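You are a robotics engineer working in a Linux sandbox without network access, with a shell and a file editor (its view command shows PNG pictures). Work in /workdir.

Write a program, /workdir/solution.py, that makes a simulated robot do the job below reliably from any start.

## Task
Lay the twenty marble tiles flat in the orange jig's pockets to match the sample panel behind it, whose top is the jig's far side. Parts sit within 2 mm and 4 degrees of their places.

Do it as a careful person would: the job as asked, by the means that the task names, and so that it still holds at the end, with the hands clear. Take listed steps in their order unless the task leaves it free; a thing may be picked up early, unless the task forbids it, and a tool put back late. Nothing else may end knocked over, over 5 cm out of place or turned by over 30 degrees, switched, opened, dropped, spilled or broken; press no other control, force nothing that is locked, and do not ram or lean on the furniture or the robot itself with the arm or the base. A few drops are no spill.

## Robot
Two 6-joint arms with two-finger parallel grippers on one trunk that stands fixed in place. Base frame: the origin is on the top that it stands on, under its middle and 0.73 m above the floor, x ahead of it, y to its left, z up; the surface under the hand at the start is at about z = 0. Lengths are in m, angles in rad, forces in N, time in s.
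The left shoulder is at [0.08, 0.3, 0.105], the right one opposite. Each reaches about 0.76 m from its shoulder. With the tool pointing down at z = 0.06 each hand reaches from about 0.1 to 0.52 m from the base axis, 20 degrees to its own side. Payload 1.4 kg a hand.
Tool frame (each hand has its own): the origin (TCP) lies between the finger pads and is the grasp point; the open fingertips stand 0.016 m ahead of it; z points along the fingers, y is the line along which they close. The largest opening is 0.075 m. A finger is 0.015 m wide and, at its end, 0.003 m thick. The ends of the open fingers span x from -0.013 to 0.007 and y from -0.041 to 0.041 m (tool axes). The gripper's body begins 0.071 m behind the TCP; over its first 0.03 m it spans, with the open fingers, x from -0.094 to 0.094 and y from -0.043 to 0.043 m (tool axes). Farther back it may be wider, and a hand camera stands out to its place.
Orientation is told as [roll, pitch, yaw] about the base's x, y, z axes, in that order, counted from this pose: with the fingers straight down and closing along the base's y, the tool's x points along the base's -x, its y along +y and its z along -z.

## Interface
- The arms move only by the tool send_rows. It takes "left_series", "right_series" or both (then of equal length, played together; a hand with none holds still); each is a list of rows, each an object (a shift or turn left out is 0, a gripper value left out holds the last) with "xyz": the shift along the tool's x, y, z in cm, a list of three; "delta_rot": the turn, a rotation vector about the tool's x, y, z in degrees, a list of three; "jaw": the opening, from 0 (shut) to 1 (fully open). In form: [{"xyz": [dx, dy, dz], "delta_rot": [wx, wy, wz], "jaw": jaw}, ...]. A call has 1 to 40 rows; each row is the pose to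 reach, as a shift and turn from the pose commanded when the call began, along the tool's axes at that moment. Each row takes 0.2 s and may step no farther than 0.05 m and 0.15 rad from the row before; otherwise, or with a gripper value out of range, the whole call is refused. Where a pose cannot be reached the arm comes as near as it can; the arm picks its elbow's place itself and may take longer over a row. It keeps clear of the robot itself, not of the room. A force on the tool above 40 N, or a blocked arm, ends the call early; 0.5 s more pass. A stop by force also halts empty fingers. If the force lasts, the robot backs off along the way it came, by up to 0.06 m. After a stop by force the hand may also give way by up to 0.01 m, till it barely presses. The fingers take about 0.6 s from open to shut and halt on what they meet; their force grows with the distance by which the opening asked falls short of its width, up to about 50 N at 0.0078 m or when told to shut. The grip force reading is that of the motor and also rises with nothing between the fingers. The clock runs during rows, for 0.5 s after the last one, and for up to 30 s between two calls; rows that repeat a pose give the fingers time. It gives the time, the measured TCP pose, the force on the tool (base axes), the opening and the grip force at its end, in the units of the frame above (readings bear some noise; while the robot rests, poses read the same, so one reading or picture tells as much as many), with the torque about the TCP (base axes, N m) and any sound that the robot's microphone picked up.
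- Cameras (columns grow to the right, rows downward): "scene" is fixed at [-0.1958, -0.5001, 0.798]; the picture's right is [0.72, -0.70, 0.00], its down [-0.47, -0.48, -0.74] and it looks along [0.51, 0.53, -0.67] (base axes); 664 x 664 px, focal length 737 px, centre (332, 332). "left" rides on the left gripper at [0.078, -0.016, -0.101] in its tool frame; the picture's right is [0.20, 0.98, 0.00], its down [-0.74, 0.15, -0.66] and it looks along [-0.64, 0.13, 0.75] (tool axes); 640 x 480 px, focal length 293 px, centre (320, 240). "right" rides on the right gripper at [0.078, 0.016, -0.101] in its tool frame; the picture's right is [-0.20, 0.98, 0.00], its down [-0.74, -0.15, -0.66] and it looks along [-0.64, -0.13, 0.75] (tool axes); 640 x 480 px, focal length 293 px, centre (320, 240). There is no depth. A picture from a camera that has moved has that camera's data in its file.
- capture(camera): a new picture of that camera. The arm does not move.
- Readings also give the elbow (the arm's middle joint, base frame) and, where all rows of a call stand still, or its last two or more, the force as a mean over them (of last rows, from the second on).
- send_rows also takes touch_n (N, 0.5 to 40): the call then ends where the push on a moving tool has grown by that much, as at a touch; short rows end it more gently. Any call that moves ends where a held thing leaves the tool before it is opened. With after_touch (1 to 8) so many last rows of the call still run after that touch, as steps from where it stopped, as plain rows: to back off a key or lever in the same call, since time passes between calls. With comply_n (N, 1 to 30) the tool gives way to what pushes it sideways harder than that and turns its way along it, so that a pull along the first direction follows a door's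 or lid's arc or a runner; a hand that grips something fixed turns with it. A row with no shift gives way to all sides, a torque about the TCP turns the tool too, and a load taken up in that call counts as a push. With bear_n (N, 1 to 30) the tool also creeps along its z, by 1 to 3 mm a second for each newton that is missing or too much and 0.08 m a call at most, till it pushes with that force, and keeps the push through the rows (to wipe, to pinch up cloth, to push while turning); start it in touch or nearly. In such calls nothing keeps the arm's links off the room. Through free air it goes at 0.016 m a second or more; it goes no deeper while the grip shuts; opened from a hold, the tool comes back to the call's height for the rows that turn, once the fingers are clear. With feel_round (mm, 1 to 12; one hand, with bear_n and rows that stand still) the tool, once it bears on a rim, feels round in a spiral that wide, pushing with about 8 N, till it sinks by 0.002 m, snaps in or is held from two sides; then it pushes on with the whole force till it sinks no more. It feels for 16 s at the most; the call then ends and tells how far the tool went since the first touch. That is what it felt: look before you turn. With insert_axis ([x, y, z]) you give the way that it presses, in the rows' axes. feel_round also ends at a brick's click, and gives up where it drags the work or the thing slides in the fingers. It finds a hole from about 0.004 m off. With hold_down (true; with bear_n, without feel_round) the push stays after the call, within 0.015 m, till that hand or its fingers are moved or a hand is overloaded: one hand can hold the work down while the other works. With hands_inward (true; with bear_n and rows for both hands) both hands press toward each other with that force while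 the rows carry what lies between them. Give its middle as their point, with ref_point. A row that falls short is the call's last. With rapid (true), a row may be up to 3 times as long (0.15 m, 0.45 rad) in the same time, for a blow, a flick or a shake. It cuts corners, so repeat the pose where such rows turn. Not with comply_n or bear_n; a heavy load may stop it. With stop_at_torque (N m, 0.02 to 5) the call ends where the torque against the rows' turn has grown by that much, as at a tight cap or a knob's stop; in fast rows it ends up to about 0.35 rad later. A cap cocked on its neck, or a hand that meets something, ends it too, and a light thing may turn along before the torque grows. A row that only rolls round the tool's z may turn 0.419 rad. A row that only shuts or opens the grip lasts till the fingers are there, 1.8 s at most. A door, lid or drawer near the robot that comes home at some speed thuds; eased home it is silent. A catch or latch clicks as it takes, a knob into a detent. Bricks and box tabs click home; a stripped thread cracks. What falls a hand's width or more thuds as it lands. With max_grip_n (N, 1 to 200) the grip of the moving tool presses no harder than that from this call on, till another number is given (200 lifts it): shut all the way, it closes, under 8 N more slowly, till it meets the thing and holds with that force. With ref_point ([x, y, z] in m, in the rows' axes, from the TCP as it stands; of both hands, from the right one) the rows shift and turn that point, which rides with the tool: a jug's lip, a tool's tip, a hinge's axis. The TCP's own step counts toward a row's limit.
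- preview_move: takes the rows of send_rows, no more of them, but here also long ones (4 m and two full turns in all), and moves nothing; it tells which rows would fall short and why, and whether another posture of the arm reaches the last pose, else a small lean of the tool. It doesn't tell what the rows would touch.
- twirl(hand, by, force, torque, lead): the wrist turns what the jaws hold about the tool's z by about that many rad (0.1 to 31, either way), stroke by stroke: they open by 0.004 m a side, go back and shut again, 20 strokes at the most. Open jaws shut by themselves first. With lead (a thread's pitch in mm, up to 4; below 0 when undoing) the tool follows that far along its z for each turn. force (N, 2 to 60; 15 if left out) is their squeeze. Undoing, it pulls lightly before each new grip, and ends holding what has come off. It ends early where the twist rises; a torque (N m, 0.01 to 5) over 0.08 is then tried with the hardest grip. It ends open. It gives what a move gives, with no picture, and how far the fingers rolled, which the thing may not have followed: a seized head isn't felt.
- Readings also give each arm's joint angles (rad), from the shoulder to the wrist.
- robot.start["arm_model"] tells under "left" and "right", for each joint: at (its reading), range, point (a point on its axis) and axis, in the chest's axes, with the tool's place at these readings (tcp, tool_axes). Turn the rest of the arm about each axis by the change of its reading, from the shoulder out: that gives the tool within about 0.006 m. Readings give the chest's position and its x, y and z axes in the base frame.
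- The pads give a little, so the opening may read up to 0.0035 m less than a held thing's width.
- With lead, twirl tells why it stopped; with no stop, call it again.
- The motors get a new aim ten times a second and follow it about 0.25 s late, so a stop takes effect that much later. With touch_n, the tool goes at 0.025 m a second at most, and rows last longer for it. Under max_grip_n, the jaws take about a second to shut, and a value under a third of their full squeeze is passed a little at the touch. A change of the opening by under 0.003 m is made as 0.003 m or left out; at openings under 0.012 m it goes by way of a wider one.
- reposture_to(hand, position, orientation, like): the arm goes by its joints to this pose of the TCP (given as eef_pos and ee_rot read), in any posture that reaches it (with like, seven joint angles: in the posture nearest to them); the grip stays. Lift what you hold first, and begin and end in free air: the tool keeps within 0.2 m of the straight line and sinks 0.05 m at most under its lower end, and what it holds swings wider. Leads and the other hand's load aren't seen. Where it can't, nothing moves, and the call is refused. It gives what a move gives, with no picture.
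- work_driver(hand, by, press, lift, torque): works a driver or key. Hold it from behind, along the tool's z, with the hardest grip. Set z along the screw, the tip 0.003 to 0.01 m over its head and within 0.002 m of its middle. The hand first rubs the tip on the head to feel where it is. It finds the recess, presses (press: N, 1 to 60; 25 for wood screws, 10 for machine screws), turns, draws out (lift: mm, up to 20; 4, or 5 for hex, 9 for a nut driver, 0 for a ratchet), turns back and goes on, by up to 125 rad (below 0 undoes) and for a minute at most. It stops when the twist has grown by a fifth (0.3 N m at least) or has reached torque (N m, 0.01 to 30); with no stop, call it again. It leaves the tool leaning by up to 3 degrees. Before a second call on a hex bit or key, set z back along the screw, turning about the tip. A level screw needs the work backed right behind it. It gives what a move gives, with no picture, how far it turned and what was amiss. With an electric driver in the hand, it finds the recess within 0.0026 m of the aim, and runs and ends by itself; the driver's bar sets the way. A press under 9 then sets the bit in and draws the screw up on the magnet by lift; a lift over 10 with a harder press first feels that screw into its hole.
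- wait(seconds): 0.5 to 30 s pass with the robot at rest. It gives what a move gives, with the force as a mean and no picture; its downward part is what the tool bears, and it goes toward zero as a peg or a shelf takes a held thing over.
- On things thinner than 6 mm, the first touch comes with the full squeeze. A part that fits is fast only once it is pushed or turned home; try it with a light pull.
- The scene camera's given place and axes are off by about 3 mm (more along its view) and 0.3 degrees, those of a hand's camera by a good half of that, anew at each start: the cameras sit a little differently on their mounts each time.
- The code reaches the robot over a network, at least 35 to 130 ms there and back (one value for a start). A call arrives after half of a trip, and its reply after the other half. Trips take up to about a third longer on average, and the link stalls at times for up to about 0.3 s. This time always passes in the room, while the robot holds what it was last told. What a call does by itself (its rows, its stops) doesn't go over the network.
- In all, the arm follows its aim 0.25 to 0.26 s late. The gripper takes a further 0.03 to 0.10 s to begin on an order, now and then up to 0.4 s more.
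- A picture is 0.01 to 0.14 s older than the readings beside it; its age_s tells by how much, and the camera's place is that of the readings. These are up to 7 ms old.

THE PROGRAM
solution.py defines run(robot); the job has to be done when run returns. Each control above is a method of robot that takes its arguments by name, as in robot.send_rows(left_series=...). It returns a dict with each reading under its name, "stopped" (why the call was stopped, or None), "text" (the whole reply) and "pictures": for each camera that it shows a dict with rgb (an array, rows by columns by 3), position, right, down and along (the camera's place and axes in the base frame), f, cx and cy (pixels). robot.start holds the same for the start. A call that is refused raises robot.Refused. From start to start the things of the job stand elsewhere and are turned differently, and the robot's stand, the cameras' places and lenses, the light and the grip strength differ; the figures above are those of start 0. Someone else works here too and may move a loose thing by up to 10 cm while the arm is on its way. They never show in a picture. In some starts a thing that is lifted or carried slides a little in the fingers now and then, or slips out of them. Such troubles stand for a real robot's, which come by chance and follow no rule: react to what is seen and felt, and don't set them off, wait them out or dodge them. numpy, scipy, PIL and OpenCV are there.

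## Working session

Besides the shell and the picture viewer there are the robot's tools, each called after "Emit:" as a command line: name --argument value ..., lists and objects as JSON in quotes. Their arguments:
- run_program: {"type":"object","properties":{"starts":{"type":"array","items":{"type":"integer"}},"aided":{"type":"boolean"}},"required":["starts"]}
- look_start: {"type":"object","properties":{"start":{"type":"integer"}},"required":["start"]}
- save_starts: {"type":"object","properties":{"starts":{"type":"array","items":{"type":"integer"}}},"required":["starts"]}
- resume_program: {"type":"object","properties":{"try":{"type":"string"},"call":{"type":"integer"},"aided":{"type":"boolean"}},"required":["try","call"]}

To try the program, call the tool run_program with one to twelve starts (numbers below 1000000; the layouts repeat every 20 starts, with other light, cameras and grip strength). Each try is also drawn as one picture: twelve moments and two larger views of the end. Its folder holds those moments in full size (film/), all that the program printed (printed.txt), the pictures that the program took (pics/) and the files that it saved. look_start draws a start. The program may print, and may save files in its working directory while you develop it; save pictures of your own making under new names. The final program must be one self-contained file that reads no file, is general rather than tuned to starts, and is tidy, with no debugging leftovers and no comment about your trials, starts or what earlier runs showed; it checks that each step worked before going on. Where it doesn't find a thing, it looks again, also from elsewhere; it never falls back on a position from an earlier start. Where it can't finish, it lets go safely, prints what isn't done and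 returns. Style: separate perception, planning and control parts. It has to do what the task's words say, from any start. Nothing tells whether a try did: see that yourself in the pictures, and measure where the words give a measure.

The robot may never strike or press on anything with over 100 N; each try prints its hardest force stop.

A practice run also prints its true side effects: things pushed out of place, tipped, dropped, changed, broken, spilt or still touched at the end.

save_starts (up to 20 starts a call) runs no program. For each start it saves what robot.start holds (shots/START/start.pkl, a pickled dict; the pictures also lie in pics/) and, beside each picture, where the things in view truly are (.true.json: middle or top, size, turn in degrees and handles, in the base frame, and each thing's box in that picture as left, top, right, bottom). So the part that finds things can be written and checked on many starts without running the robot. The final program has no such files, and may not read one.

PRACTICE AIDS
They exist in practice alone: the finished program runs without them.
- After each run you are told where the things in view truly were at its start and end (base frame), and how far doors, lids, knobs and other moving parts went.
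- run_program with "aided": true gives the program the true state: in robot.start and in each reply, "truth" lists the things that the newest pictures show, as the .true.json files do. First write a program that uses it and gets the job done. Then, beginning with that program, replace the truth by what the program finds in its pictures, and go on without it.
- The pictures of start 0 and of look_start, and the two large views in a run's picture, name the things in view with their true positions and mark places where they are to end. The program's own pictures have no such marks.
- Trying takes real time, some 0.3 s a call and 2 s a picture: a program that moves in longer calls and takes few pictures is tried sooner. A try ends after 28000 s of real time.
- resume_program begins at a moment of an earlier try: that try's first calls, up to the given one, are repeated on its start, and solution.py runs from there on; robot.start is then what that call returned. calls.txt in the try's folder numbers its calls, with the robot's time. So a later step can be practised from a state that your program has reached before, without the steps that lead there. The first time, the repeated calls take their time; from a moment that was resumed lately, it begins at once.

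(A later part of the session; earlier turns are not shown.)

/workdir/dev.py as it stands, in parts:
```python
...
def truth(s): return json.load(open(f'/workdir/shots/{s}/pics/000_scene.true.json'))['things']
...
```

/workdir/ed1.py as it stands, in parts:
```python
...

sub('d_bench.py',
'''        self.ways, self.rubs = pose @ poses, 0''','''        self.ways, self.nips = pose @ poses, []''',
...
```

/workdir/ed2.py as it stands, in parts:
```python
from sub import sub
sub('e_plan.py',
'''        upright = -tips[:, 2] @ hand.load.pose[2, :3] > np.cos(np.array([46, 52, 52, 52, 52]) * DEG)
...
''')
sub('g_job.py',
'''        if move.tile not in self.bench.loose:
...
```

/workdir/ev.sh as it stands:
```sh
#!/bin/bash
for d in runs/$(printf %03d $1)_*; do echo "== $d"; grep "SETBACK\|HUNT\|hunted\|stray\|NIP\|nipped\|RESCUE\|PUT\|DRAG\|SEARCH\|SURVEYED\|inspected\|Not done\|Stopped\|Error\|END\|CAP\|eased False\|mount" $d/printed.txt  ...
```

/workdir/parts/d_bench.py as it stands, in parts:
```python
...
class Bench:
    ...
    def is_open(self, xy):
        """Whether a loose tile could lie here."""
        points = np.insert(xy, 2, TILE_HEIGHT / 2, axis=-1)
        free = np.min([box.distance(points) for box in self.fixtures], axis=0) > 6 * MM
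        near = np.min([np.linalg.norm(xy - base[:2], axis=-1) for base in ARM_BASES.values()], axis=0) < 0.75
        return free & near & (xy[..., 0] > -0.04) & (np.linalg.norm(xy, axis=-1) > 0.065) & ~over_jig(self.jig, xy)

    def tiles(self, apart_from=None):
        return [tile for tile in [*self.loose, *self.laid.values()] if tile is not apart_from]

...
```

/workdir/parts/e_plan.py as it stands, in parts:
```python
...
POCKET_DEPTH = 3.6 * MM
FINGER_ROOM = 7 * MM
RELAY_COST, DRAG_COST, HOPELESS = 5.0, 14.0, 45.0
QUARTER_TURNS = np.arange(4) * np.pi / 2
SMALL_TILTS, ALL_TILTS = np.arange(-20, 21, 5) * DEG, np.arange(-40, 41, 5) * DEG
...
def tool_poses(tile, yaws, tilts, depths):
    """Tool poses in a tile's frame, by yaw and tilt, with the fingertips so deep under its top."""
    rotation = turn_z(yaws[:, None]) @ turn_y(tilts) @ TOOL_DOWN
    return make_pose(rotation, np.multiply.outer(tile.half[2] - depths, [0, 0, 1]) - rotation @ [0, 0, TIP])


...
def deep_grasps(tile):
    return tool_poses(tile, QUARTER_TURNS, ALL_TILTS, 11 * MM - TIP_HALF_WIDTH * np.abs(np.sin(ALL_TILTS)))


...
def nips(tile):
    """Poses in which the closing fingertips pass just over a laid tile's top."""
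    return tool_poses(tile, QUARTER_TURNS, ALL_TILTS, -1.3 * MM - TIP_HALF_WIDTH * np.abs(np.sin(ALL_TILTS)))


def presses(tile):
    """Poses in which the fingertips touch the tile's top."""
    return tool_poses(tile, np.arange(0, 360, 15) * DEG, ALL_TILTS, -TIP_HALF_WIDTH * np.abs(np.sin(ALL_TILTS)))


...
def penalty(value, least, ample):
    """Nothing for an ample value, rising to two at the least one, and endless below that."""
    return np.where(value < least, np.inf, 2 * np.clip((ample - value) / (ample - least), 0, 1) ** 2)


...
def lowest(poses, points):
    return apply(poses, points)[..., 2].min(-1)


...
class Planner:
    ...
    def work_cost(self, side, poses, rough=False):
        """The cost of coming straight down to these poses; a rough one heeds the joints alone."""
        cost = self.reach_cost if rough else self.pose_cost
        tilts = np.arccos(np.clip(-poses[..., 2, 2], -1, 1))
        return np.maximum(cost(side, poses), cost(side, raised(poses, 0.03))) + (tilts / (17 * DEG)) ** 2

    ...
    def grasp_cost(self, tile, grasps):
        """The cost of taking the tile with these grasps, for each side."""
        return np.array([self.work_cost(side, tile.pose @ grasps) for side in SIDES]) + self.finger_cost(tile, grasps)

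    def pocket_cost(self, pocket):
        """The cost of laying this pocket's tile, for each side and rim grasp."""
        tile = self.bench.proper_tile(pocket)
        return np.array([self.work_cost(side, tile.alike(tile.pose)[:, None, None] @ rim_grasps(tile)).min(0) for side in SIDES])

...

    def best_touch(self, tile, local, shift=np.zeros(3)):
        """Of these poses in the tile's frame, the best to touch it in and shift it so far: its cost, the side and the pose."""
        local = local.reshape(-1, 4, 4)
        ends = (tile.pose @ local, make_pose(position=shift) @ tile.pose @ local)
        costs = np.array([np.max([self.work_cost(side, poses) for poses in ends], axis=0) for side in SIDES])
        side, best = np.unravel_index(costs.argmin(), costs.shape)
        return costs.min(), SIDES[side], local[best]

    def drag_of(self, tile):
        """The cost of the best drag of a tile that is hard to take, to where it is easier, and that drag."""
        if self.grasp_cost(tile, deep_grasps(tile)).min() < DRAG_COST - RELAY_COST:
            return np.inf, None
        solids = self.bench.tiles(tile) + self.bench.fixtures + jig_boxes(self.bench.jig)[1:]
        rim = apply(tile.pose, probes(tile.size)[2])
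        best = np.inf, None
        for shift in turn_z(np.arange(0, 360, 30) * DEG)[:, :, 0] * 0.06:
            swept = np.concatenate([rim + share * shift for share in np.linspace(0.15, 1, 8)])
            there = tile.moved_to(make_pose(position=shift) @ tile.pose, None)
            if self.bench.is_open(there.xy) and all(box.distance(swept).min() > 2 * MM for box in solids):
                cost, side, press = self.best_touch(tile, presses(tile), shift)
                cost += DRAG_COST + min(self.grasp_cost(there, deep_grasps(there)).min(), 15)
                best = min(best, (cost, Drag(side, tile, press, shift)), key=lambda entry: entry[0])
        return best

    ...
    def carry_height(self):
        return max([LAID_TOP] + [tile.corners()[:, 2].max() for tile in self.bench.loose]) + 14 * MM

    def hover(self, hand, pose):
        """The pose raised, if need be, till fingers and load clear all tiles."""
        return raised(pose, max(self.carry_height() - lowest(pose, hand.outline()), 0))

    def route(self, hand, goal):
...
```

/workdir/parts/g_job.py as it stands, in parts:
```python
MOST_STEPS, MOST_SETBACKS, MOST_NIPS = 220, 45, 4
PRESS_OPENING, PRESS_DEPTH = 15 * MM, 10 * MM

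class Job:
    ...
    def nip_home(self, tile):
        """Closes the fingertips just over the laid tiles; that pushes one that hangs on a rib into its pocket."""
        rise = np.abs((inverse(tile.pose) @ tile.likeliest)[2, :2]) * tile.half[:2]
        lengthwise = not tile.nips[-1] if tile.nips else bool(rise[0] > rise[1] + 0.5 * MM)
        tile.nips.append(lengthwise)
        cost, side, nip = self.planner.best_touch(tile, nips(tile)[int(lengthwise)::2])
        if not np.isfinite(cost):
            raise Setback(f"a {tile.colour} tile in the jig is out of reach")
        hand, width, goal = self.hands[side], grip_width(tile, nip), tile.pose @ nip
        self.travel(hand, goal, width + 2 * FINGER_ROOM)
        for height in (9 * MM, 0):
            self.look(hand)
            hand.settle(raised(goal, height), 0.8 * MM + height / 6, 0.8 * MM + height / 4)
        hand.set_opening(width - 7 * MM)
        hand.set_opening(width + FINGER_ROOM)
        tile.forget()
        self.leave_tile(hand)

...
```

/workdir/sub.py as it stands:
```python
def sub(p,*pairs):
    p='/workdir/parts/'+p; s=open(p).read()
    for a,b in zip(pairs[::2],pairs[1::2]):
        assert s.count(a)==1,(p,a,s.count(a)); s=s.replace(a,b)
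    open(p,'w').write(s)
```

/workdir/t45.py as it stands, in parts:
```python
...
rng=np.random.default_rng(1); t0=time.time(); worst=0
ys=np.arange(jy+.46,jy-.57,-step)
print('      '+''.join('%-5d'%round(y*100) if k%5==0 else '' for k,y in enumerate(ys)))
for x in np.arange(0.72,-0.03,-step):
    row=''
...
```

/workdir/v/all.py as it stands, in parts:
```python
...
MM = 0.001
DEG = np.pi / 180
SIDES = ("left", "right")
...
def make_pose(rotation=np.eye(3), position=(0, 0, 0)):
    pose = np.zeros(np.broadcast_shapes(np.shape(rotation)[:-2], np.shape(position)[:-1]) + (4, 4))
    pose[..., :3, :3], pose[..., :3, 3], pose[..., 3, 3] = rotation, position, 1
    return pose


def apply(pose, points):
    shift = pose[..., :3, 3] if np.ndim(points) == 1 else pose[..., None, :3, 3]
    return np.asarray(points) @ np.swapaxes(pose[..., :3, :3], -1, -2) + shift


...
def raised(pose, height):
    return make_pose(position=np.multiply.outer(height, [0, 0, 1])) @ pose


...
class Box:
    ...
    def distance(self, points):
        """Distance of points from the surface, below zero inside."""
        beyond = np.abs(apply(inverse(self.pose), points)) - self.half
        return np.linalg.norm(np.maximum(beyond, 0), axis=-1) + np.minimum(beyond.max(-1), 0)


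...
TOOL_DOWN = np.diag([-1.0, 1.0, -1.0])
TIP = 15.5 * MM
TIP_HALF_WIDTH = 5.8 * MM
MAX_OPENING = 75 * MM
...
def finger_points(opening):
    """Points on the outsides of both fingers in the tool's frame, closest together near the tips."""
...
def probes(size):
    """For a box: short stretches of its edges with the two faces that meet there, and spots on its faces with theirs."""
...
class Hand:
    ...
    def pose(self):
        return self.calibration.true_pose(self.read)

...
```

```bash
cd /workdir && cat dev.py sub.py && cat > t46.py <<'EOF'
from dev import *
import json
for s in range(20):
    t=truth(s)
    items=t if isinstance(t,list) else list(t.values())
    if s==0: print(items[:3])
    break
EOF
python t46.py; ./ev.sh 017 | grep -n "1006" | head; grep -n "PICK\|DRAG\|SETBACK\|SEARCH\|HUNT" runs/017_start1006/printed.txt | tail -30
```

```text
import glob, json, pickle, sys, time
_src=''.join(open(f).read() for f in sorted(glob.glob('/workdir/parts/[a-y]_*.py')))
open('/workdir/v/all.py','w').write(_src)
exec(compile(_src,'/workdir/v/all.py','exec'))
np.set_printoptions(precision=2,suppress=True,linewidth=200)
def load(fn):
    p=json.load(open(fn[:-4]+'.json')); p={k:np.array(v) if isinstance(v,list) else v for k,v in p.items()}
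    p['rgb']=cv2.imread(fn)[...,::-1].copy(); return p
def start(s): return pickle.load(open(f'/workdir/shots/{s}/start.pkl','rb'))
def truth(s): return json.load(open(f'/workdir/shots/{s}/pics/000_scene.true.json'))['things']
def nominal(S):
    s=1 if S=='left' else -1
    T=np.eye(4); R=np.array([[0.2030*s,-0.7386,-0.6429],[0.9792,0.1531*s,0.1332*s],[0,-0.6565,0.7543]])
    U,_,V=np.linalg.svd(R); T[:3,:3]=U@V; T[:3,3]=[0.0776,-0.016*s,-0.1003]; return T
def canvas(view,k=1):
    im=np.clip(view.rgb[...,::-1],0,255).astype('u1')
    return cv2.resize(im,None,fx=k,fy=k,interpolation=cv2.INTER_CUBIC)
def draw_tile(im,view,t,k=1,col=(255,0,255)):
    c=(view.project(t.corners())+.5)*k-.5
    for i in range(8):
        for b in(1,2,4):
            if not i&b and (i&1 or b==1 or True):
                cv2.line(im,tuple(np.clip(c[i]*16,-1e5,1e5).astype(int)),tuple(np.clip(c[i|b]*16,-1e5,1e5).astype(int)),col if (i&1) else tuple(int(x*.6) for x in col),1,cv2.LINE_AA,4)
def draw_jig(im,view,jig,k=1,col=(255,255,0)):
    for s in RIBS:
        c=(view.project(apply(jig,s))+.5)*k-.5
        cv2.line(im,tuple(np.clip(c[0]*16,-1e5,1e5).astype(int)),tuple(np.clip(c[1]*16,-1e5,1e5).astype(int)),col,1,cv2.LINE_AA,4)
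def labels(view):
    im=np.zeros(view.rgb.shape,'f4')
    for n,c in dict(green=(0,200,0),yellow=(0,255,255),red=(0,0,255),white=(255,255,255),orange=(0,130,255),wood=(90,60,40)).items():
        im+=view.colours[n][...,None]*np.array(c,'f4')
    return np.clip(im*(.3+.7*view.clear[...,None]),0,255).astype('u1')
def sheet(ims,n,fn='/workdir/v/a.png'):
    ims=list(ims)
    while len(ims)%n: ims.append(np.zeros_like(ims[0]))
    cv2.imwrite(fn,np.vstack([np.hstack(ims[i:i+n]) for i in range(0,len(ims),n)]))
def picmap(run,log):
    fs=sorted((f for f in glob.glob(run+'/pics/*.png') if not f.split('/')[-1].startswith('000')),key=lambda f:int(f.split('/')[-1].split('_')[0]))
    ns=[i+1 for i,(n,kw,r) in enumerate(log) if n=='capture']
    return dict(zip(ns,fs))
_runs={}
def runlog(k):
    if k not in _runs:
        run=sorted(glob.glob('/workdir/runs/%03d_*%s'%(int(str(k).split(':')[0]),'start'+str(k).split(':')[1] if ':' in str(k) else '')))[0]; L=pickle.load(open(run+'/log.pkl','rb')); L['pm']=picmap(run,L['log']); _runs[k]=L
    return _runs[k]
def unpk(p):
    t=Tile(p[0],p[1].copy(),p[2][1],p[5] if len(p)>5 else None); t.prior=p[2]; t.support,t.seen=p[3:5]; return t
def restore(k,n):
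    """bench, view, held as they were before the study of call n"""
    L=runlog(k); s=L['states'][n]; name,kw,r=L['log'][n-1]; cam=kw['camera']
    pic=dict(r['pictures'][cam]); pic['rgb']=cv2.imread(L['pm'][n])[...,::-1].copy()
    b=Bench(s['jig']); b.pattern=s['pattern']; b.loose=[unpk(p) for p in s['loose']]; [b.mark_laid(k) for k in s['laid']]
    v=View(pic,*s['prior']); H=s['hands']
    if cam!='scene': v.cover_hand(H[cam]['mount'],H[cam]['opening'])
    v.cover_solids(b.fixtures,np.concatenate([MAST]+[arm_spheres(S,h['pose'])[HAND_SPHERES.stop if S==cam else 0:] for S,h in H.items()]))
    return b,v,(unpk(s['held']) if s['held'] else None),s,cam
def truths(k,n): return [x for x in runlog(k)['log'][n-1][2].get('truth',[]) if 'marble' in x['name']]
def crop(view,t,others=(),top=False,K=5,R=70,radius=1.5,label=''):
    im=canvas(view,K); draw_tile(im,view,t,K)
    m=measure_tile(view,t,list(others),top,radius)
    if m is not None:
        miss,_=edge_terms(view,*m[:3])
        for p,w,e in zip(m[1],m[3],miss): cv2.circle(im,tuple(((p+.5)*K-.5).astype(int)),2,(0,0,255) if w<=.2 else (0,255,255) if abs(e)>.9 else (255,0,0),-1)
    c=(view.project(t.pose[:3,3])*K).astype(int); im=cv2.copyMakeBorder(im,R*K,R*K,R*K,R*K,0)
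    im=im[c[1]:c[1]+2*R*K,c[0]:c[0]+2*R*K].copy(); cv2.putText(im,f'{label} {t.seen}/{t.support:.2f}',(5,20),0,.7,(255,0,255),2); return im
def sub(p,*pairs):
    p='/workdir/parts/'+p; s=open(p).read()
    for a,b in zip(pairs[::2],pairs[1::2]):
        assert s.count(a)==1,(p,a,s.count(a)); s=s.replace(a,b)
    open(p,'w').write(s)
[{'name': 'white marble tile', 'centre': [0.227, -0.131, 0.008], 'size': [0.057, 0.027, 0.015], 'yaw': -68.0, 'tilt': 0, 'foot_top_z': [0.0, 0.015], 'box': [342, 474, 391, 510]}, {'name': 'white marble tile', 'centre': [0.368, -0.222, 0.008], 'size': [0.057, 0.027, 0.015], 'yaw': 147.0, 'tilt': 0, 'foot_top_z': [0.0, 0.015], 'box': [497, 465, 515, 482]}, {'name': 'green marble tile', 'centre': [0.298, 0.329, 0.008], 'size': [0.057, 0.027, 0.015], 'yaw': -26.0, 'tilt': 0, 'foot_top_z': [0.0, 0.015], 'box': [177, 290, 215, 313]}]
97:[182 335s] PICK left green [57, 27, 15] [0.329, 0.308, 0.007] yaw 79 tilt 0 w 27 tilt 0 rim True pocket 11
113:[205 379s] PICK left yellow [27, 27, 15] [0.509, 0.319, 0.007] yaw 87 tilt 0 w 27 tilt 0 rim True pocket 14
128:[239 435s] PICK left red [27, 27, 15] [0.495, 0.076, 0.007] yaw -1 tilt 0 w 27 tilt 5 rim True pocket 4
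142:[270 477s] PICK left green [57, 27, 15] [0.516, 0.206, 0.008] yaw 127 tilt 0 w 57 tilt 5 rim True pocket 5
145:[272 483s] SETBACK a green tile isn't where it was
147:[272 483s] PICK left green [57, 27, 15] [0.209, 0.299, 0.007] yaw 101 tilt 0 w 57 tilt 10 rim True pocket 13
160:[292 511s] PICK right white [57, 27, 15] [0.444, -0.147, 0.007] yaw 103 tilt 0 w 27 tilt 0 rim True pocket 16
173:[328 564s] PICK right white [57, 27, 15] [0.364, -0.221, 0.007] yaw 90 tilt 0 w 27 tilt 0 rim True pocket 17
187:[350 598s] PICK right green [57, 27, 15] [0.297, -0.229, 0.008] yaw 86 tilt 0 w 57 tilt 0 rim True pocket 7
207:[385 653s] PICK right white [57, 27, 15] [0.506, -0.209, 0.007] yaw 100 tilt 0 w 27 tilt 0 rim True pocket 15
211:[402 678s] SETBACK the fingers didn't get hold of a white tile
213:[402 678s] PICK right white [57, 27, 15] [0.295, -0.127, 0.008] yaw 65 tilt 0 w 27 tilt 0 rim True pocket 15
233:[444 741s] PICK left green [57, 27, 15] [0.53, 0.192, 0.007] yaw 124 tilt 0 w 27 tilt 10 rim True pocket 5
244:[466 774s] PICK right green [57, 27, 15] [0.358, -0.135, 0.007] yaw 85 tilt 0 w 57 tilt 10 rim True pocket 6
257:[499 820s] PICK right white [57, 27, 15] [0.508, -0.213, 0.008] yaw 99 tilt 0 w 27 tilt 15 rim True pocket 2
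276:[535 873s] DRAG right yellow [27, 27, 15] [0.594, -0.146, 0.008] yaw 71 tilt 0 [-0.06  0.    0.  ] tilt 30
281:[545 896s] PICK right yellow [27, 27, 15] [0.534, -0.147, 0.007] yaw 71 tilt 0 w 27 tilt 15 rim True pocket 9
284:[547 899s] SETBACK a yellow tile isn't where it was
286:[547 899s] PICK right yellow [27, 27, 15] [0.557, -0.147, 0.007] yaw 62 tilt 0 w 27 tilt 20 rim True pocket 9
301:[573 935s] SEARCH ['red [27, 27, 15] [0.692, 0.211, 0.008] yaw 12 tilt 0']
313:[587 983s] DRAG left red [27, 27, 15] [0.689, 0.213, 0.008] yaw 10 tilt 0 [-0.05  0.03  0.  ] tilt 40
316:[589 986s] SETBACK a red tile isn't where it was
318:[589 986s] SEARCH []
330:[602 1021s] SETBACK the left hand has no clear way
344:[617 1059s] HUNT red [27, 27, 15] [0.689, 0.213, 0.008] yaw 10 tilt 0 0.13
348:[620 1066s] HUNT white [57, 27, 15] [0.425, 0.242, 0.008] yaw 109 tilt 0 0.13
366:[643 1134s] PICK left white [57, 27, 15] [0.1, -0.163, 0.007] yaw 129 tilt 0 w 27 tilt 10 rim True pocket 1
367:[645 1144s] SETBACK the left hand fell short
369:[645 1144s] PICK left white [57, 27, 15] [0.1, -0.163, 0.007] yaw 129 tilt 0 w 57 tilt 15 rim True pocket 1
383:[685 1200s] SEARCH ['red [27, 27, 15] [0.727, 0.161, 0.007] yaw 12 tilt 0']
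```

```bash
cd /workdir && cat > t46.py <<'EOF'
from dev import *
for s in range(20):
    T=truth(s)
    tl=[t for t in T if 'marble' in t['name']]
    jig=[t for t in T if 'jig' in t['name']]
    xs=sorted([(t['centre'][0],t['centre'][1],t['name'][0]) for t in tl])
    print(s,len(tl),jig[0]['centre'][:2] if jig else None,'min',xs[0],'max',xs[-3:])
EOF
python t46.py; grep -n "red" runs/017_start1006/printed.txt | cut -c1-200 | head -20; ls runs/017_start1006; grep -n "red" runs/017_start1006/*.txt | grep -v printed | cut -c1-300 | head
```

```text
0 16 None min (0.152, 0.209, 'w') max [(0.44, -0.244, 'w'), (0.487, 0.235, 'y'), (0.569, 0.386, 'r')]
1 16 None min (0.117, 0.176, 'g') max [(0.499, 0.274, 'r'), (0.523, 0.166, 'y'), (0.536, -0.264, 'y')]
2 16 None min (0.144, 0.059, 'w') max [(0.496, 0.116, 'y'), (0.559, 0.372, 'y'), (0.572, -0.015, 'r')]
3 16 None min (0.099, -0.169, 'w') max [(0.448, -0.1, 'w'), (0.531, -0.18, 'w'), (0.561, 0.298, 'r')]
4 16 None min (0.116, -0.104, 'w') max [(0.486, 0.193, 'r'), (0.499, 0.37, 'y'), (0.503, -0.071, 'w')]
5 16 None min (0.134, -0.17, 'w') max [(0.462, -0.379, 'w'), (0.523, 0.211, 'r'), (0.586, -0.249, 'y')]
6 16 None min (0.108, -0.167, 'w') max [(0.514, -0.193, 'w'), (0.6, -0.125, 'y'), (0.679, 0.236, 'r')]
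7 16 None min (0.039, -0.162, 'y') max [(0.331, -0.097, 'g'), (0.413, 0.444, 'y'), (0.445, -0.086, 'w')]
8 16 None min (0.159, -0.093, 'w') max [(0.508, -0.004, 'r'), (0.516, 0.357, 'y'), (0.581, 0.192, 'r')]
9 16 None min (0.133, 0.215, 'g') max [(0.483, 0.294, 'g'), (0.486, -0.119, 'y'), (0.498, -0.209, 'w')]
10 16 None min (0.13, 0.397, 'w') max [(0.384, 0.667, 'r'), (0.513, 0.415, 'y'), (0.556, 0.056, 'w')]
11 16 None min (0.1, -0.079, 'y') max [(0.366, -0.072, 'w'), (0.368, 0.443, 'g'), (0.464, -0.018, 'w')]
12 16 None min (0.151, 0.152, 'r') max [(0.446, -0.169, 'w'), (0.453, 0.008, 'y'), (0.493, 0.243, 'y')]
13 16 None min (0.124, -0.186, 'w') max [(0.5, 0.062, 'y'), (0.507, -0.146, 'w'), (0.519, 0.318, 'r')]
14 16 None min (0.178, 0.003, 'y') max [(0.518, -0.063, 'r'), (0.573, -0.227, 'w'), (0.584, 0.258, 'r')]
15 16 None min (0.174, -0.006, 'w') max [(0.438, -0.075, 'y'), (0.49, 0.228, 'g'), (0.509, 0.426, 'y')]
16 16 None min (0.144, -0.053, 'w') max [(0.388, 0.423, 'r'), (0.493, 0.183, 'r'), (0.494, -0.157, 'w')]
17 16 None min (0.093, -0.153, 'w') max [(0.473, -0.3, 'w'), (0.506, -0.003, 'y'), (0.589, -0.186, 'y')]
18 16 None min (0.122, -0.164, 'w') max [(0.448, -0.078, 'y'), (0.483, 0.194, 'y'), (0.485, 0.354, 'r')]
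19 16 None min (0.185, 0.098, 'w') max [(0.493, 0.165, 'y'), (0.503, -0.073, 'w'), (0.59, -0.018, 'y')]
128:[239 435s] PICK left red [27, 27, 15] [0.495, 0.076, 0.007] yaw -1 tilt 0 w 27 tilt 5 rim True pocket 4
301:[573 935s] SEARCH ['red [27, 27, 15] [0.692, 0.211, 0.008] yaw 12 tilt 0']
313:[587 983s] DRAG left red [27, 27, 15] [0.689, 0.213, 0.008] yaw 10 tilt 0 [-0.05  0.03  0.  ] tilt 40
316:[589 986s] SETBACK a red tile isn't where it was
317:Setback: a red tile isn't where it was
344:[617 1059s] HUNT red [27, 27, 15] [0.689, 0.213, 0.008] yaw 10 tilt 0 0.13
383:[685 1200s] SEARCH ['red [27, 27, 15] [0.727, 0.161, 0.007] yaw 12 tilt 0']
443:Not done: no red tile lies flat in the pocket at row 5, column 5
calls.txt
film
film.png
log.pkl
pics
printed.txt
solution.py
```

```bash
cd /workdir && rm -rf old/p17 && cp -r parts old/p17 && python - <<'EOF'
from sub import sub
sub('e_plan.py',
'''FINGER_ROOM = 7 * MM
''','''FINGER_ROOM = 7 * MM
PRESS_OPENING = 15 * MM
''',
'''    """Poses in which the fingertips touch the tile's top."""
    return tool_poses(tile, np.arange(0, 360, 15) * DEG, ALL_TILTS, -TIP_HALF_WIDTH * np.abs(np.sin(ALL_TILTS)))
''','''    """Poses in which the lowest part of the fingertips touches the middle of the tile's top."""
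    angles = itertools.product(range(0, 360, 15), range(0, 61, 5), range(0, 360, 30))
    turned = make_pose(Rotation.from_euler("ZYZ", list(angles), degrees=True).as_matrix() @ TOOL_DOWN)
    points = finger_points(PRESS_OPENING)
    heights = apply(turned, points)[..., 2]
    weights = np.exp(-heights / MM)
    touching = weights @ points / weights.sum(1, keepdims=True)
    turned[:, :3, 3] = np.c_[-np.einsum("nij,nj->ni", turned[:, :2, :3], touching), tile.half[2] - heights.min(1)]
    return turned[touching[:, 2] > TIP - 3 * MM]
''',
'''    def best_touch(self, tile, local, shift=np.zeros(3)):
        """Of these poses in the tile's frame, the best to touch it in and shift it so far: its cost, the side and the pose."""
        local = local.reshape(-1, 4, 4)
        ends = (tile.pose @ local, make_pose(position=shift) @ tile.pose @ local)
        costs = np.array([np.max([self.work_cost(side, poses) for poses in ends], axis=0) for side in SIDES])
        side, best = np.unravel_index(costs.argmin(), costs.shape)
        return costs.min(), SIDES[side], local[best]
''','''    def best_touch(self, local, *places):
        """Of these poses in a tile's frame, the best to touch it in at all these places: its cost, the side and the pose."""
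        local = local.reshape(-1, 4, 4)
        costs = np.max([self.touch_cost(place @ local) for place in places], axis=0)
        side, best = np.unravel_index(costs.argmin(), costs.shape)
        return costs.min(), SIDES[side], local[best]
''',
'''    def pocket_cost(self, pocket):
''','''    def touch_cost(self, poses):
        """The cost of touching a tile's top in these poses, for each side."""
        points = apply(poses, finger_points(PRESS_OPENING + 2 * FINGER_ROOM))
        gaps = np.min([box.distance(points).min(-1) for box in self.bench.fixtures], axis=0)
        return np.array([self.work_cost(side, poses) for side in SIDES]) + penalty(gaps, 1 * MM, 8 * MM)

    def pocket_cost(self, pocket):
''',
'''        rim = apply(tile.pose, probes(tile.size)[2])
        best = np.inf, None
''','''        rim, local = apply(tile.pose, probes(tile.size)[2]), presses(tile)
        local = local[np.argsort(self.touch_cost(tile.pose @ local).min(0))[:100]]
        best = np.inf, None
''',
'''                cost, side, press = self.best_touch(tile, presses(tile), shift)
                cost += DRAG_COST + min(self.grasp_cost(there, deep_grasps(there)).min(), 15)
''','''                cost, side, press = self.best_touch(local, tile.pose, there.pose)
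                cost += min(self.grasp_cost(there, deep_grasps(there)).min(), 15)
                before, after = np.linalg.norm([tile.xy, there.xy] - self.bench.jig[:2, 3], axis=1)
                cost = DRAG_COST + 2 + cost / 2 + 30 * (after - before)
''',
'''        """The pose raised, if need be, till fingers and load clear all tiles."""
        return raised(pose, max(self.carry_height() - lowest(pose, hand.outline()), 0))
''','''        """The pose raised, if need be, till the load and the fingers at any opening clear all tiles."""
        outline = np.concatenate([hand.outline(), finger_points(MAX_OPENING)])
        return raised(pose, max(self.carry_height() - lowest(pose, outline), 0))
''')
sub('g_job.py','''PRESS_OPENING, PRESS_DEPTH = 15 * MM, 10 * MM''','''PRESS_DEPTH = 10 * MM''',
'''self.planner.best_touch(tile, nips(tile)[int(lengthwise)::2])''','''self.planner.best_touch(nips(tile)[int(lengthwise)::2], tile.pose)''')
sub('d_bench.py','''axis=0) < 0.75''','''axis=0) < 0.8''')
EOF
python t45.py 0.05 red 0.03
```

```text
      51   36   21   6    -9   -24  -39  
 0.72                                    
 0.69 5433333.344         X545XXXXXXXXXXX
 0.66 543.......3         5.445XXXXXXXXXX
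 0.63 43.........         3.333          
 0.60 33........2         22.22          
 0.57 .2.........         ...1.          
 0.54 3..........         ....1          
 0.51 3........................          
 0.48 ..............................1.111
 0.45 ............        ........       
 0.42 3...........        ........       
 0.39 ............        ........       
 0.36 ............        ........       
 0.33 3...........        ........       
 0.30 3...........        ........       
 0.27 ............        ........       
 0.24 ............        ........       
 0.21 3..................................
 0.18 ...................................
 0.15 ............................220....
 0.12 3..0.X643.................345X1....
 0.09 2.25        ...........        ....
 0.06 223X        ....   .....       ....
 0.03 232X       ....     ....       ....
-0.00 33.XXXXXX31....     ....1+XXXX2....
92.15735292434692 1.1476507186889648
```

```bash
cd /workdir && sed -e 's/for x in np.arange(0.72,-0.03,-step)/for x in np.arange(float(sys.argv[4]),float(sys.argv[5]),-step)/' -e 's/ys=np.arange(jy+.46,jy-.57,-step)/ys=np.arange(float(sys.argv[6]),float(sys.argv[7]),-step)/' t45.py > t47.py && (python t47.py 0.05 red 0.012 0.17 0.0 0.48 0.13 > v/m1.txt & python t47.py 0.05 green 0.012 0.17 0.0 0.48 0.13 > v/m2.txt; wait); cat v/m1.txt v/m2.txt
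```

```text
      48   42   36   30   24   18   
 0.17 ..............................
 0.16 ..............................
 0.15 .............2..3.............
 0.13 ............3444433...........
 0.12 ..1..0.1223X655443332.........
 0.11 ..11.0                   .....
 0.10 1.112                     ....
 0.09 ..2234                    ....
 0.07 .2445                    .....
 0.06 .2243X                   .....
 0.05 3235XX                   .....
 0.04 2455X                    .....
 0.03 23211                    .....
 0.01 4.X3.X                   .....
 0.00 324X.XXXXXXXXXXXXXX4321.......
80.0802526473999 1.2885193824768066
      48   42   36   30   24   18   
 0.17 ..............................
 0.16 ..............................
 0.15 .............2..3.............
 0.13 ............3444433...........
 0.12 ..1..0     X    4  3 .  . ....
 0.11 ..11.0                    ....
 0.10 1.112                      ...
 0.09 ..22                       ...
 0.07 .2445                     ....
 0.06 .224                       ...
 0.05 3235                       ...
 0.04 2455X                      ...
 0.03 23211                      ...
 0.01 4.X3.X                    ....
 0.00 32XX.XXXX   X  X     21 ......
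53.13750910758972 1.082411766052246
```

```bash
cd /workdir && cat parts/b_percept.py
```

```text
# ======================================================================================
# Perception
# ======================================================================================

HAND_BODY_ROW = 350
FINGER_OUTLINE = np.array([[6.7, 6.6, -7], [6.6, 2.56, 15.6], [5.7, 0.05, 15.5], [-5.8, 0, 15.2], [-21.5, 0.6, -3.9]]) * MM


def stated_pose(picture):
    """The camera's pose as the picture states it: x right, y down, z along the view."""
    left, _, right = np.linalg.svd(np.array([picture["right"], picture["down"], picture["along"]]).T)
    return make_pose(left @ right, picture["position"])


class View:
    """A picture, the pose of its camera and the pixels that the robot's own hand covers."""

    def __init__(self, picture, pose, covariance):
        self.rgb = cv2.GaussianBlur(np.asarray(picture["rgb"], np.float32), (0, 0), 0.55)
        self.focal = picture["f"]
        self.centre = np.array([picture["cx"], picture["cy"]]) - 0.5
        self.pose, self.covariance = pose, covariance
        self.prior = pose, covariance
        self.support, self.seen = 0.0, 0
        self.clear = np.ones(self.rgb.shape[:2], np.float32)
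        self.clear[:3], self.clear[-3:], self.clear[:, :3], self.clear[:, -3:] = 0, 0, 0, 0

    @property
    def eye(self):
        return self.pose[:3, 3]

    def pixels(self, local):
        return np.where(local[..., 2:] > 0, self.focal * local[..., :2] / np.maximum(local[..., 2:], 1e-3) + self.centre, -99)

    def project(self, points):
        return self.pixels(apply(inverse(self.pose), points))

    def on_plane(self, pixels, height):
        """Where the rays through these pixels meet a level plane; far away if they never do."""
        flat = (np.asarray(pixels) - self.centre) / self.focal
        rays = np.concatenate([flat, np.ones_like(flat[..., :1])], -1) @ self.pose[:3, :3].T
        return self.eye + rays * (height - self.eye[2]) / np.minimum(rays[..., 2:], -1e-3)

    def cover_hand(self, mount, opening):
        for side in (-1, 1):
            sections = self.pixels(apply(inverse(mount), finger_sections(opening, side)))
            for lower, upper in zip(sections, sections[1:]):
                hull = cv2.convexHull(np.round(np.r_[lower, upper]).astype(np.int32))
                cv2.fillConvexPoly(self.clear, hull, 0)
                cv2.polylines(self.clear, [hull], True, 0, 7)
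        self.clear[HAND_BODY_ROW:] = 0

    def cover_solids(self, boxes, spheres):
        """Marks where these things stand between the camera and the bench."""
        rows, columns = np.mgrid[2:self.clear.shape[0]:4, 2:self.clear.shape[1]:4]
        ends = self.on_plane(np.stack([columns, rows], -1), TILE_HEIGHT).reshape(-1, 3)
        rays = (ends - self.eye) / np.linalg.norm(ends - self.eye, axis=1, keepdims=True)
        centres = spheres[:, :3] - self.eye
        along = rays @ centres.T
        behind = (along > 0) & (np.sum(centres ** 2, axis=1) - along ** 2 < spheres[:, 3] ** 2)
        covered = (hidden_by(self, ends, boxes) | behind.any(1)).reshape(rows.shape)
        self.clear[cv2.resize(covered.astype(np.uint8), self.clear.shape[::-1], interpolation=cv2.INTER_NEAREST) > 0] = 0

    def is_clear(self, pixels):
        return sample(self.clear, pixels) > 0.99

    def is_near(self, xy):
        """Whether the camera looks down on this place steeply enough."""
        return np.linalg.norm(xy - self.eye[:2], axis=-1) < 2.2 * self.eye[2]

    def shows(self, points, blockers=()):
        return self.is_clear(self.project(points)) & ~hidden_by(self, points, blockers)

    def colours(self):
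        return classify_colours(self)

    def slopes(self):
        """The colours' slopes to the right and downward, scaled so that a plain edge comes to about one."""
        smooth = np.sqrt(cv2.GaussianBlur(self.rgb, (0, 0), 0.5) + 4)
        across, down = (cv2.Sobel(smooth, cv2.CV_32F, *order, scale=0.125) for order in ((1, 0), (0, 1)))
        scale = cv2.dilate(np.sqrt(np.sum(across ** 2 + down ** 2, axis=2)), np.ones((5, 5)))[..., None] + 0.12
        return across / scale, down / scale


def sample(image, pixels):
    """The image's values at these pixels, zero outside it."""
    flat = np.clip(pixels, -9, 9999).reshape(-1, 2).astype(np.float32)
    padded = np.zeros((len(flat) // 512 + 1, 512, 2), np.float32)
    padded.reshape(-1, 2)[:len(flat)] = flat
    values = cv2.remap(image, padded, None, cv2.INTER_LINEAR)
    return values.reshape((-1,) + image.shape[2:])[:len(flat)].reshape(pixels.shape[:-1] + image.shape[2:])


def ramp(value, low, high):
    return np.clip((value - low) / (high - low), 0, 1).astype(np.float32)


def classify_colours(view):
    """How much each pixel looks like each material, judged against the bench's wood."""
    log = np.log(cv2.GaussianBlur(view.rgb, (0, 0), 0.8) + 4)
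    red, yellow, light = log[..., 0] - log[..., 1], log[..., 1] - log[..., 2], log.mean(2)
    rows, columns = np.mgrid[:red.shape[0]:4, :red.shape[1]:4]
    ground = view.on_plane(np.stack([columns, rows], -1), 0)
    near = (np.abs(ground[..., 0] - 0.32) < 0.32) & (np.abs(ground[..., 1]) < 0.6) & (view.clear[::4, ::4] > 0)
    tints = np.stack([red, yellow, light], -1)[::4, ::4]
    woody = near & (np.abs(tints[..., 0] - 0.18) < 0.12) & (np.abs(tints[..., 1] - 0.15) < 0.17)
    wood = np.median(tints[woody], axis=0) if woody.sum() > 150 else np.array([0.18, 0.14, np.median(light)])
    red, yellow, light = red - wood[0], yellow - wood[1], light - wood[2]
    crimson = 0.85 * (red - 0.2) - yellow
    return {
        "green": ramp(-red, 0.17, 0.27) * ramp(yellow, -0.09, -0.03),
        "yellow": ramp(yellow - np.maximum(red, 0), 0.16, 0.3),
        "red": ramp(red, 0.18, 0.28) * ramp(crimson, 0.07, 0.15),
        "white": ramp(-red - yellow + 0.2 * np.maximum(light, 0), 0.08, 0.15) * ramp(light, -0.35, -0.05)
        * ramp(red, -0.27, -0.2),
        "orange": ramp(red, 0.1, 0.2) * ramp(crimson, 0.15, 0.07) * ramp(yellow - red, 0.2, 0.1),
        "wood": ramp(np.hypot(red, yellow * 0.8), 0.11, 0.07),
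    }


# ---- Edges ---------------------------------------------------------------------------

def points_along(view, starts, ends, spacing=4.0, margin=3.0):
    """Points on segments, evenly spaced in the picture; also their directions and segments' numbers."""
    lengths = np.minimum(np.linalg.norm(view.project(ends) - view.project(starts), axis=1), 400)
    margin = np.minimum(margin, np.maximum(lengths / 2, 3.5))
    counts = np.maximum(((lengths - 2 * margin) / spacing + 1).astype(int), 0)
    index = np.repeat(np.arange(len(starts)), counts)
    rank = np.arange(len(index)) - np.repeat(np.cumsum(counts) - counts, counts)
    share = 0.5 + (rank - (counts[index] - 1) / 2) * spacing / lengths[index]
    directions = (ends - starts)[index]
    return starts[index] + directions * share[:, None], directions, index


def image_normals(view, points, directions, outward):
    """The points' pixels, and the edge's normals there that point the way of outward."""
    pixels = view.project(points)
    along = view.project(points + directions * 1e-3) - pixels
    normals = along[:, ::-1] * [-1, 1] / (np.linalg.norm(along, axis=1, keepdims=True) + 1e-12)
    side = np.sum((view.project(points + outward * 1e-4) - pixels) * normals, axis=1)
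    return pixels, normals * np.where(side < 0, -1, 1)[:, None]


BEVEL = np.array([0.27, 0.27, 0.4]) * MM
PROFILE_STEP = 0.5
PROFILE_PAD = 4


def profiles(view, pixels, normals, radius):
    """Colours across an edge, averaged along it, and the offsets at which they were taken."""
    reach = int(np.ceil(radius / PROFILE_STEP)) + PROFILE_PAD + 1
    offsets = np.arange(-reach, reach + 1) * PROFILE_STEP
    across = pixels[:, None] + normals[:, None] * offsets[:, None]
    along = normals[:, ::-1] * [-1, 1]
    grid = across[:, :, None] + along[:, None, None] * np.arange(-2, 3)[:, None]
    return sample(view.rgb, grid).mean(2), offsets[PROFILE_PAD:-PROFILE_PAD]


def shifted(profile, steps):
    return profile[:, PROFILE_PAD + steps:profile.shape[1] - PROFILE_PAD + steps]


def best_peak(response, weight, offsets, radius):
    """The offset and strength of each response's best peak."""
    before, here, after = response[:, :-2], response[:, 1:-1], response[:, 2:]
    strength = np.where((here >= before) & (here > after), here * weight[:, 1:-1], 0)
    best = np.argmax(strength * np.exp(-0.5 * (offsets[1:-1] / radius) ** 2), axis=1)
    at = np.arange(len(best)), best
    fraction = 0.5 * (before[at] - after[at]) / np.minimum(before[at] - 2 * here[at] + after[at], -1e-6)
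    return offsets[1:-1][best] + PROFILE_STEP * np.clip(fraction, -1, 1), strength[at]


def tint(rgb):
    """Coordinates in which shade counts for less than hue."""
    log = np.log(rgb + 8)
    return np.stack([log[..., 0] - log[..., 1], 0.8 * (log[..., 1] - log[..., 2]), 0.25 * log.mean(-1)], -1)


def find_steps(view, pixels, normals, inside, radius):
    """Where the colour first leaves that of the face inside the edge, and how plain that step is."""
    profile, offsets = profiles(view, pixels, normals, radius + 1.5)
    response = np.linalg.norm(shifted(profile, 1) - shifted(profile, -1), axis=2)
    unlike = np.linalg.norm(tint(shifted(profile, 0)) - tint(inside)[:, None], axis=2)
    low = unlike[:, :len(offsets) // 2].min(1, keepdims=True)
    limit = low + np.clip(0.45 * (unlike.max(1, keepdims=True) - low), 0.02, 0.16)
    belonging = np.cumsum(np.clip((limit - unlike) / (limit - low), -1, 1), axis=1)
    weight = np.exp((belonging - belonging.max(1, keepdims=True)) / 2.5) * (np.abs(offsets) <= radius + 0.3)
    offset, strength = best_peak(response, weight, offsets, 1.5 * radius)
    return offset, ramp(strength, 1.2, 5) * ramp(low[:, 0], 0.3, 0.18)


def find_ridges(view, pixels, normals, radius):
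    """Where a rib's light top runs; normals point away from its visible flank."""
    profile, offsets = profiles(view, pixels, normals, radius)
    grey = profile.mean(2)
    response = shifted(grey, 0) - (shifted(grey, -3) + shifted(grey, 3)) / 2
    warm = ramp(np.log((shifted(profile, 0)[..., 0] + 4) / (shifted(profile, 0)[..., 2] + 4)), 0.15, 0.3)
    offset, strength = best_peak(response, warm * (shifted(grey, 0) > shifted(grey, -3) - 3), offsets, radius)
    return offset, ramp(strength, 2.5, 9)


def hidden_by(view, points, boxes, margin=0.7 * MM):
    """Which points lie behind one of these boxes."""
    hidden = np.zeros(len(points), bool)
    for box in boxes:
        back = inverse(box.pose)
        eye = apply(back, view.eye)
        rays = apply(back, points) - eye + 1e-12
        first, second = (-box.half - margin - eye) / rays, (box.half + margin - eye) / rays
        enter, leave = np.minimum(first, second).max(1), np.maximum(first, second).min(1)
        hidden |= (enter < leave) & (enter < 1) & (leave > 0)
    return hidden


def face_spots(view, tile, normal, others):
    """The spots of a tile's face that show, and their colours; None if there are too few."""
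    first, second = np.eye(3)[normal == 0]
    grid = np.linspace(-0.75, 0.75, 6)
    points = apply(tile.pose, np.array([normal + a * first + b * second for a in grid for b in grid]) * tile.half)
    pixels = view.project(points)
    shown = view.is_clear(pixels) & ~hidden_by(view, points, others, 0)
    return (points[shown], sample(view.rgb, pixels[shown])) if shown.sum() >= 3 else None


def colours_near(points, spots, colours):
    nearest = np.argsort(np.linalg.norm(points[:, None] - spots, axis=2), axis=1)[:, :7]
    return np.median(colours[nearest], axis=1)


def tile_edges(view, tile, others, top_only):
    """The edges of a tile that can be measured: their ends, outward ways and the faces inside."""
    eye = apply(inverse(tile.pose), view.eye)
    up, sides = np.eye(3)[2], np.array([(1, 0, 0), (0, 1, 0), (-1, 0, 0), (0, -1, 0)], float)
    aheads = np.roll(sides, -1, axis=0)
    rims = view.project(apply(tile.pose, np.array([sides + up, sides + up + 0.1 * aheads, sides - up]) * tile.half))
    along, down = rims[1] - rims[0], rims[2] - rims[0]
    widths = np.abs(along[:, 0] * down[:, 1] - along[:, 1] * down[:, 0]) / (np.linalg.norm(along, axis=1) + 1e-12)
    widths *= sides @ eye > np.abs(sides) @ tile.half
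    top = face_spots(view, tile, up, others)
    edges = []
    for k, (side, ahead) in enumerate(zip(sides, aheads)):
        if top is not None and not 1.6 < widths[k] < 3:
            level = up * (0.3 if 0 < widths[k] < 3 else 1)
            edges.append((side + level - ahead, side + level + ahead, side, top))
        face = face_spots(view, tile, side, others) if widths[k] >= 3 else None
        if face is None:
            continue
        if not top_only:
            edges.append((side - up - ahead, side - up + ahead, -up, face))
        for way, neighbour in ((ahead, (k + 1) % 4), (-ahead, (k - 1) % 4)):
            if widths[neighbour] < 1.6:
                edges.append((side + way + up, side + way - up * (0.2 if top_only else 1), way, face))
    if not edges:
        return None
    starts, ends, outward, faces = zip(*edges)
    half = tile.half - BEVEL
    return apply(tile.pose, starts * half), apply(tile.pose, ends * half), outward @ tile.pose[:3, :3].T, faces


def measure_tile(view, tile, others, top_only, radius):
    """Edge points of a tile, the pixels where they were found, their normals and weights."""
    edges = tile_edges(view, tile, others, top_only)
    if edges is None:
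        return None
    starts, ends, outward, faces = edges
    points, directions, index = points_along(view, starts, ends)
    pixels, normals = image_normals(view, points, directions, outward[index])
    keep = view.is_clear(pixels) & ~hidden_by(view, points, others)
    if keep.sum() < 3:
        return None
    inside = np.concatenate([colours_near(points[keep & (index == k)], *face) for k, face in enumerate(faces)])
    offset, weight = find_steps(view, pixels[keep], normals[keep], inside, radius)
    return points[keep], pixels[keep] + normals[keep] * offset[:, None], normals[keep], weight


def measure_ribs(view, jig, tiles, radius):
    points, directions, _ = points_along(view, apply(jig, RIBS[:, 0]), apply(jig, RIBS[:, 1]), 6.0, 6.0)
    pixels, normals = image_normals(view, points, directions, np.array([0, 0, 1.0]))
    keep = view.is_clear(pixels) & ~hidden_by(view, points, tiles, 2.2 * MM)
    if keep.sum() < 3:
        return None
    offset, weight = find_ridges(view, pixels[keep], normals[keep], radius)
    return points[keep], pixels[keep] + normals[keep] * offset[:, None], normals[keep], weight


# ---- Fitting -------------------------------------------------------------------------

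EDGE_NOISE = 0.6


def edge_terms(view, points, found, normals):
    """Each edge's miss in pixels, and how it changes as its point moves."""
    local = apply(inverse(view.pose), points)
    miss = np.sum((view.pixels(local) - found) * normals, axis=1)
    slope = np.c_[normals, -np.sum(normals * local[:, :2], axis=1) / local[:, 2]] * view.focal / local[:, 2:]
    return miss, slope @ view.pose[:3, :3].T


def rigid_slopes(slope, points, origin):
    return np.c_[slope, np.cross(points - origin, slope)]


def fit(view, radii, jig, tiles=(), held=None, blockers=(), rigid=False):
    """Refines the camera's pose and those of the tiles, all together, from the picture's edges.

    The tiles stand still in the world and a held one rides with the camera. Each starts from its pose
    and is drawn toward its prior. Each is told its new covariance, how many edge points of it showed
    and what share of them bore it out; the view is told the same of the jig's ribs. With rigid, the
    tiles in the world stay at their priors.
    """
    bodies = [view] + list(tiles) + ([held] if held else [])
    solids = bodies[1:] + list(blockers)
    begun, stiffness = [body.prior[0] for body in bodies], [np.linalg.inv(body.prior[1]) for body in bodies]
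    moved = np.array([difference(body.pose, start) for body, start in zip(bodies, begun)])
    if rigid:
        stiffness[1:1 + len(tiles)] = [1e4 * matrix for matrix in stiffness[1:1 + len(tiles)]]
    if held:
        moved[-1] = difference(begun[0] @ inverse(view.pose) @ held.pose, begun[-1])
    for radius in radii:
        found = [measure_ribs(view, jig, solids, radius)]
        for tile in bodies[1:]:
            others = [other for other in solids if other is not tile and np.linalg.norm(other.xy - tile.xy) < 0.13]
            in_jig = tile is not held and over_jig(jig, tile.xy)
            found.append(measure_tile(view, tile, others, in_jig, min(radius, 2) if tile is held else radius))
        anchors = [np.eye(4)] + [inverse(body.pose) for body in bodies[1:]]
        for scale in (0.7 * radius, 0.45 * radius, 0.3 * radius):
            normal_matrix, gradient = np.zeros((6 * len(bodies),) * 2), np.zeros(6 * len(bodies))
            for k, (body, measured) in enumerate(zip(bodies, found)):
                own = np.arange(6 * k, 6 * k + 6)
                normal_matrix[np.ix_(own, own)] += stiffness[k]
                gradient[own] += stiffness[k] @ moved[k]
                if measured is None:
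                    body.seen, body.support = 0, 0.0
                    continue
                points, pixels, normals, weight = measured
                points = apply(body.pose @ anchors[k], points) if k else points
                miss, slope = edge_terms(view, points, pixels, normals)
                body.seen, body.support = len(miss), np.mean((np.abs(miss) < 0.9) & (weight > 0.2))
                if k == 0:
                    slopes = -rigid_slopes(slope, points, view.eye)
                else:
                    slopes = rigid_slopes(slope, points, body.pose[:3, 3])
                    if body is not held:
                        slopes, own = np.c_[-rigid_slopes(slope, points, view.eye), slopes], np.r_[0:6, own]
                weighted = slopes.T * weight / (1 + (miss / scale) ** 2) / EDGE_NOISE ** 2
                normal_matrix[np.ix_(own, own)] += weighted @ slopes
                gradient[own] += weighted @ miss
            moved -= np.linalg.solve(normal_matrix, gradient).reshape(-1, 6)
            for body, start, step in zip(bodies, begun, moved):
                body.pose = nudge(start, step)
            if held:
                held.pose = view.pose @ inverse(begun[0]) @ held.pose
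    covariance = np.linalg.inv(normal_matrix)
    for k, body in enumerate(bodies):
        body.covariance = covariance[6 * k:6 * k + 6, 6 * k:6 * k + 6]


def fit_mount(picture, mount, opening):
    """The camera's true pose on the hand, from the outline of the fingertips, and the share of it that fitted."""
    view = View(picture, mount, None)
    prior = np.linalg.inv(spread(2 * MM, 1.5 * MM, 2 * MM, 0.1 * DEG, 0.1 * DEG, 0.1 * DEG))
    outlines = [(FINGER_OUTLINE + [0, opening / 2, 0]) * [1, side, 1] for side in (-1, 1)]
    starts, ends = np.concatenate([o[:-1] for o in outlines]), np.concatenate([o[1:] for o in outlines])
    outward = np.array([[0, 1, 0], [0, 0, 1], [0, -1, 0], [0, -1, 0]] * 2) * np.repeat([[1, -1, 1], [1, 1, 1]], 4, axis=0)
    moved = np.zeros(6)
    for radius in (10, 7, 4, 2, 1.5):
        points, directions, index = points_along(view, starts, ends, 2.5, 1.8)
        pixels, normals = image_normals(view, points, directions, outward[index])
        dark = np.median(sample(view.rgb, view.project(np.array([[0, s * (opening / 2 + MM), -5 * MM] for s in (-1, 1)]))), 0)
        offset, weight = find_steps(view, pixels, normals, np.tile(dark, (len(pixels), 1)), radius)
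        for scale in (0.7 * radius, 0.45 * radius, 0.3 * radius):
            miss, slope = edge_terms(view, points, pixels + normals * offset[:, None], normals)
            slopes = -rigid_slopes(slope, points, view.eye)
            weighted = slopes.T * weight / (1 + (miss / scale) ** 2) / 0.4 ** 2
            moved -= np.linalg.solve(weighted @ slopes + prior, weighted @ miss + prior @ moved)
            view.pose = nudge(mount, moved)
    return view.pose, np.mean((np.abs(miss) < 0.5) & (weight > 0.3))


# ---- Finding things ------------------------------------------------------------------

def plan_view(view, image, middle, height, size, step):
    """The image redrawn from above on a level square; rows run along x and columns along y."""
    ticks = (np.arange(size) - size // 2) * step
    x, y = np.meshgrid(ticks + middle[0], ticks + middle[1], indexing="ij")
    return sample(image, view.project(np.stack([x, y, np.full_like(x, height)], -1)))


def drawn(polygon, size, step):
    """The convex hull of points (x, y) drawn as a plan view about the origin."""
    canvas = np.zeros((size, size), np.uint8)
    corners = np.round((polygon[:, ::-1] / step + size // 2) * 16).astype(np.int32)
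    cv2.fillConvexPoly(canvas, cv2.convexHull(corners), 1, shift=4)
    return canvas.astype(np.float32)


def match_tile(view, colour, image, middle, foot):
    """The level tile near middle whose outline best covers the colour, and a score up to 1."""
    step, height = 1.5 * MM, foot + TILE_HEIGHT / 2
    likeness = plan_view(view, image * view.clear, middle, height, 125, step)
    known = plan_view(view, view.clear, middle, height, 125, step)
    best = None, -1.0
    tile = Tile(colour, np.eye(4), None)
    for yaw in np.arange(0, tile.symmetry, 6 * DEG):
        tile.pose = make_pose(turn_z(yaw), [*middle, height])
        outline = view.on_plane(view.project(tile.corners()), height)[:, :2] - middle
        whole, top = drawn(outline, 81, step), drawn(outline[1::2], 81, step)
        ring = cv2.dilate(whole, np.ones((7, 7))) - whole
        inner = 0.55 * top + 0.45 * whole if colour == "white" else whole
        shown, filled, spilt = (cv2.matchTemplate(a, b / b.sum(), cv2.TM_CCORR)
                                for a, b in ((known, inner), (likeness, inner), (likeness, ring)))
        score = (filled + 0.85 * (1 - shown)) - 0.7 * spilt - 3 * np.maximum(0.55 - shown, 0)
        at = np.unravel_index(score.argmax(), score.shape)
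        if score[at] > best[1]:
            best = make_pose(turn_z(yaw), [*(middle + (np.array(at) - 22) * step), height]), score[at]
    tile = Tile(colour, best[0], flat_spread(6 * MM, 6 * DEG))
    tile.match = best[1]
    return tile


def silhouette(view, tile, grow=0):
    canvas = np.zeros(view.clear.shape, np.uint8)
    hull = cv2.convexHull(np.round(np.clip(view.project(tile.corners()), -2000, 2000)).astype(np.int32))
    cv2.fillConvexPoly(canvas, hull, 1)
    if grow:
        cv2.polylines(canvas, [hull], True, 1, 2 * grow + 1)
    return canvas > 0


def surround_share(view, tile, names):
    """The share of a band round the tile that shows one of these materials."""
    angles = np.linspace(0, 2 * np.pi, 40, endpoint=False)
    ring = np.c_[np.cos(angles), np.sin(angles), np.zeros(40)] * (tile.half * 1.25 + 12 * MM) - [0, 0, tile.half[2]]
    points = apply(tile.pose, ring)
    pixels = view.project(points)
    pixels = pixels[view.is_clear(pixels) & ~hidden_by(view, points, [tile], 2 * MM)]
    return np.mean(np.max([sample(view.colours[name], pixels) for name in names], axis=0)) if len(pixels) else 0.0


def find_tiles(view, wanted, ignore=(), foot=0.0, colours=tuple(TILE_SIZES)):
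    """Level tiles whose place wanted(xy) accepts, apart from those in ignore."""
    tiles = []
    for colour in colours:
        image = view.colours[colour] * view.clear
        for known in ignore:
            image[silhouette(view, known, 2)] = 0
        blobs = cv2.morphologyEx((image > 0.5).astype(np.uint8), cv2.MORPH_OPEN, np.ones((3, 3)))
        count, labels, stats, _ = cv2.connectedComponentsWithStats(blobs)
        for label in np.flatnonzero(stats[1:, cv2.CC_STAT_AREA] > 30) + 1:
            rest = labels == label
            for _ in range(3):
                depth = cv2.distanceTransform(rest.astype(np.uint8), cv2.DIST_L2, 3)
                core = np.argwhere(depth > 0.8 * depth.max())[:, ::-1]
                seed = core[np.argmin(np.linalg.norm(core - core.mean(0), axis=1))]
                middle = view.on_plane(seed, foot + TILE_HEIGHT / 2)
                if not (view.is_near(middle[:2]) and wanted(middle[:2])):
                    break
                area = silhouette(view, Tile(colour, make_pose(position=middle), None)).sum()
                if not 0.3 * area < rest.sum() < 4 * area:
                    break
                tile = match_tile(view, colour, image, middle[:2], foot)
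                if tile.match < 0.5:
                    break
                tiles.append(tile)
                rest &= ~silhouette(view, tile, 2)
                if not rest.any():
                    break
    return tiles
```

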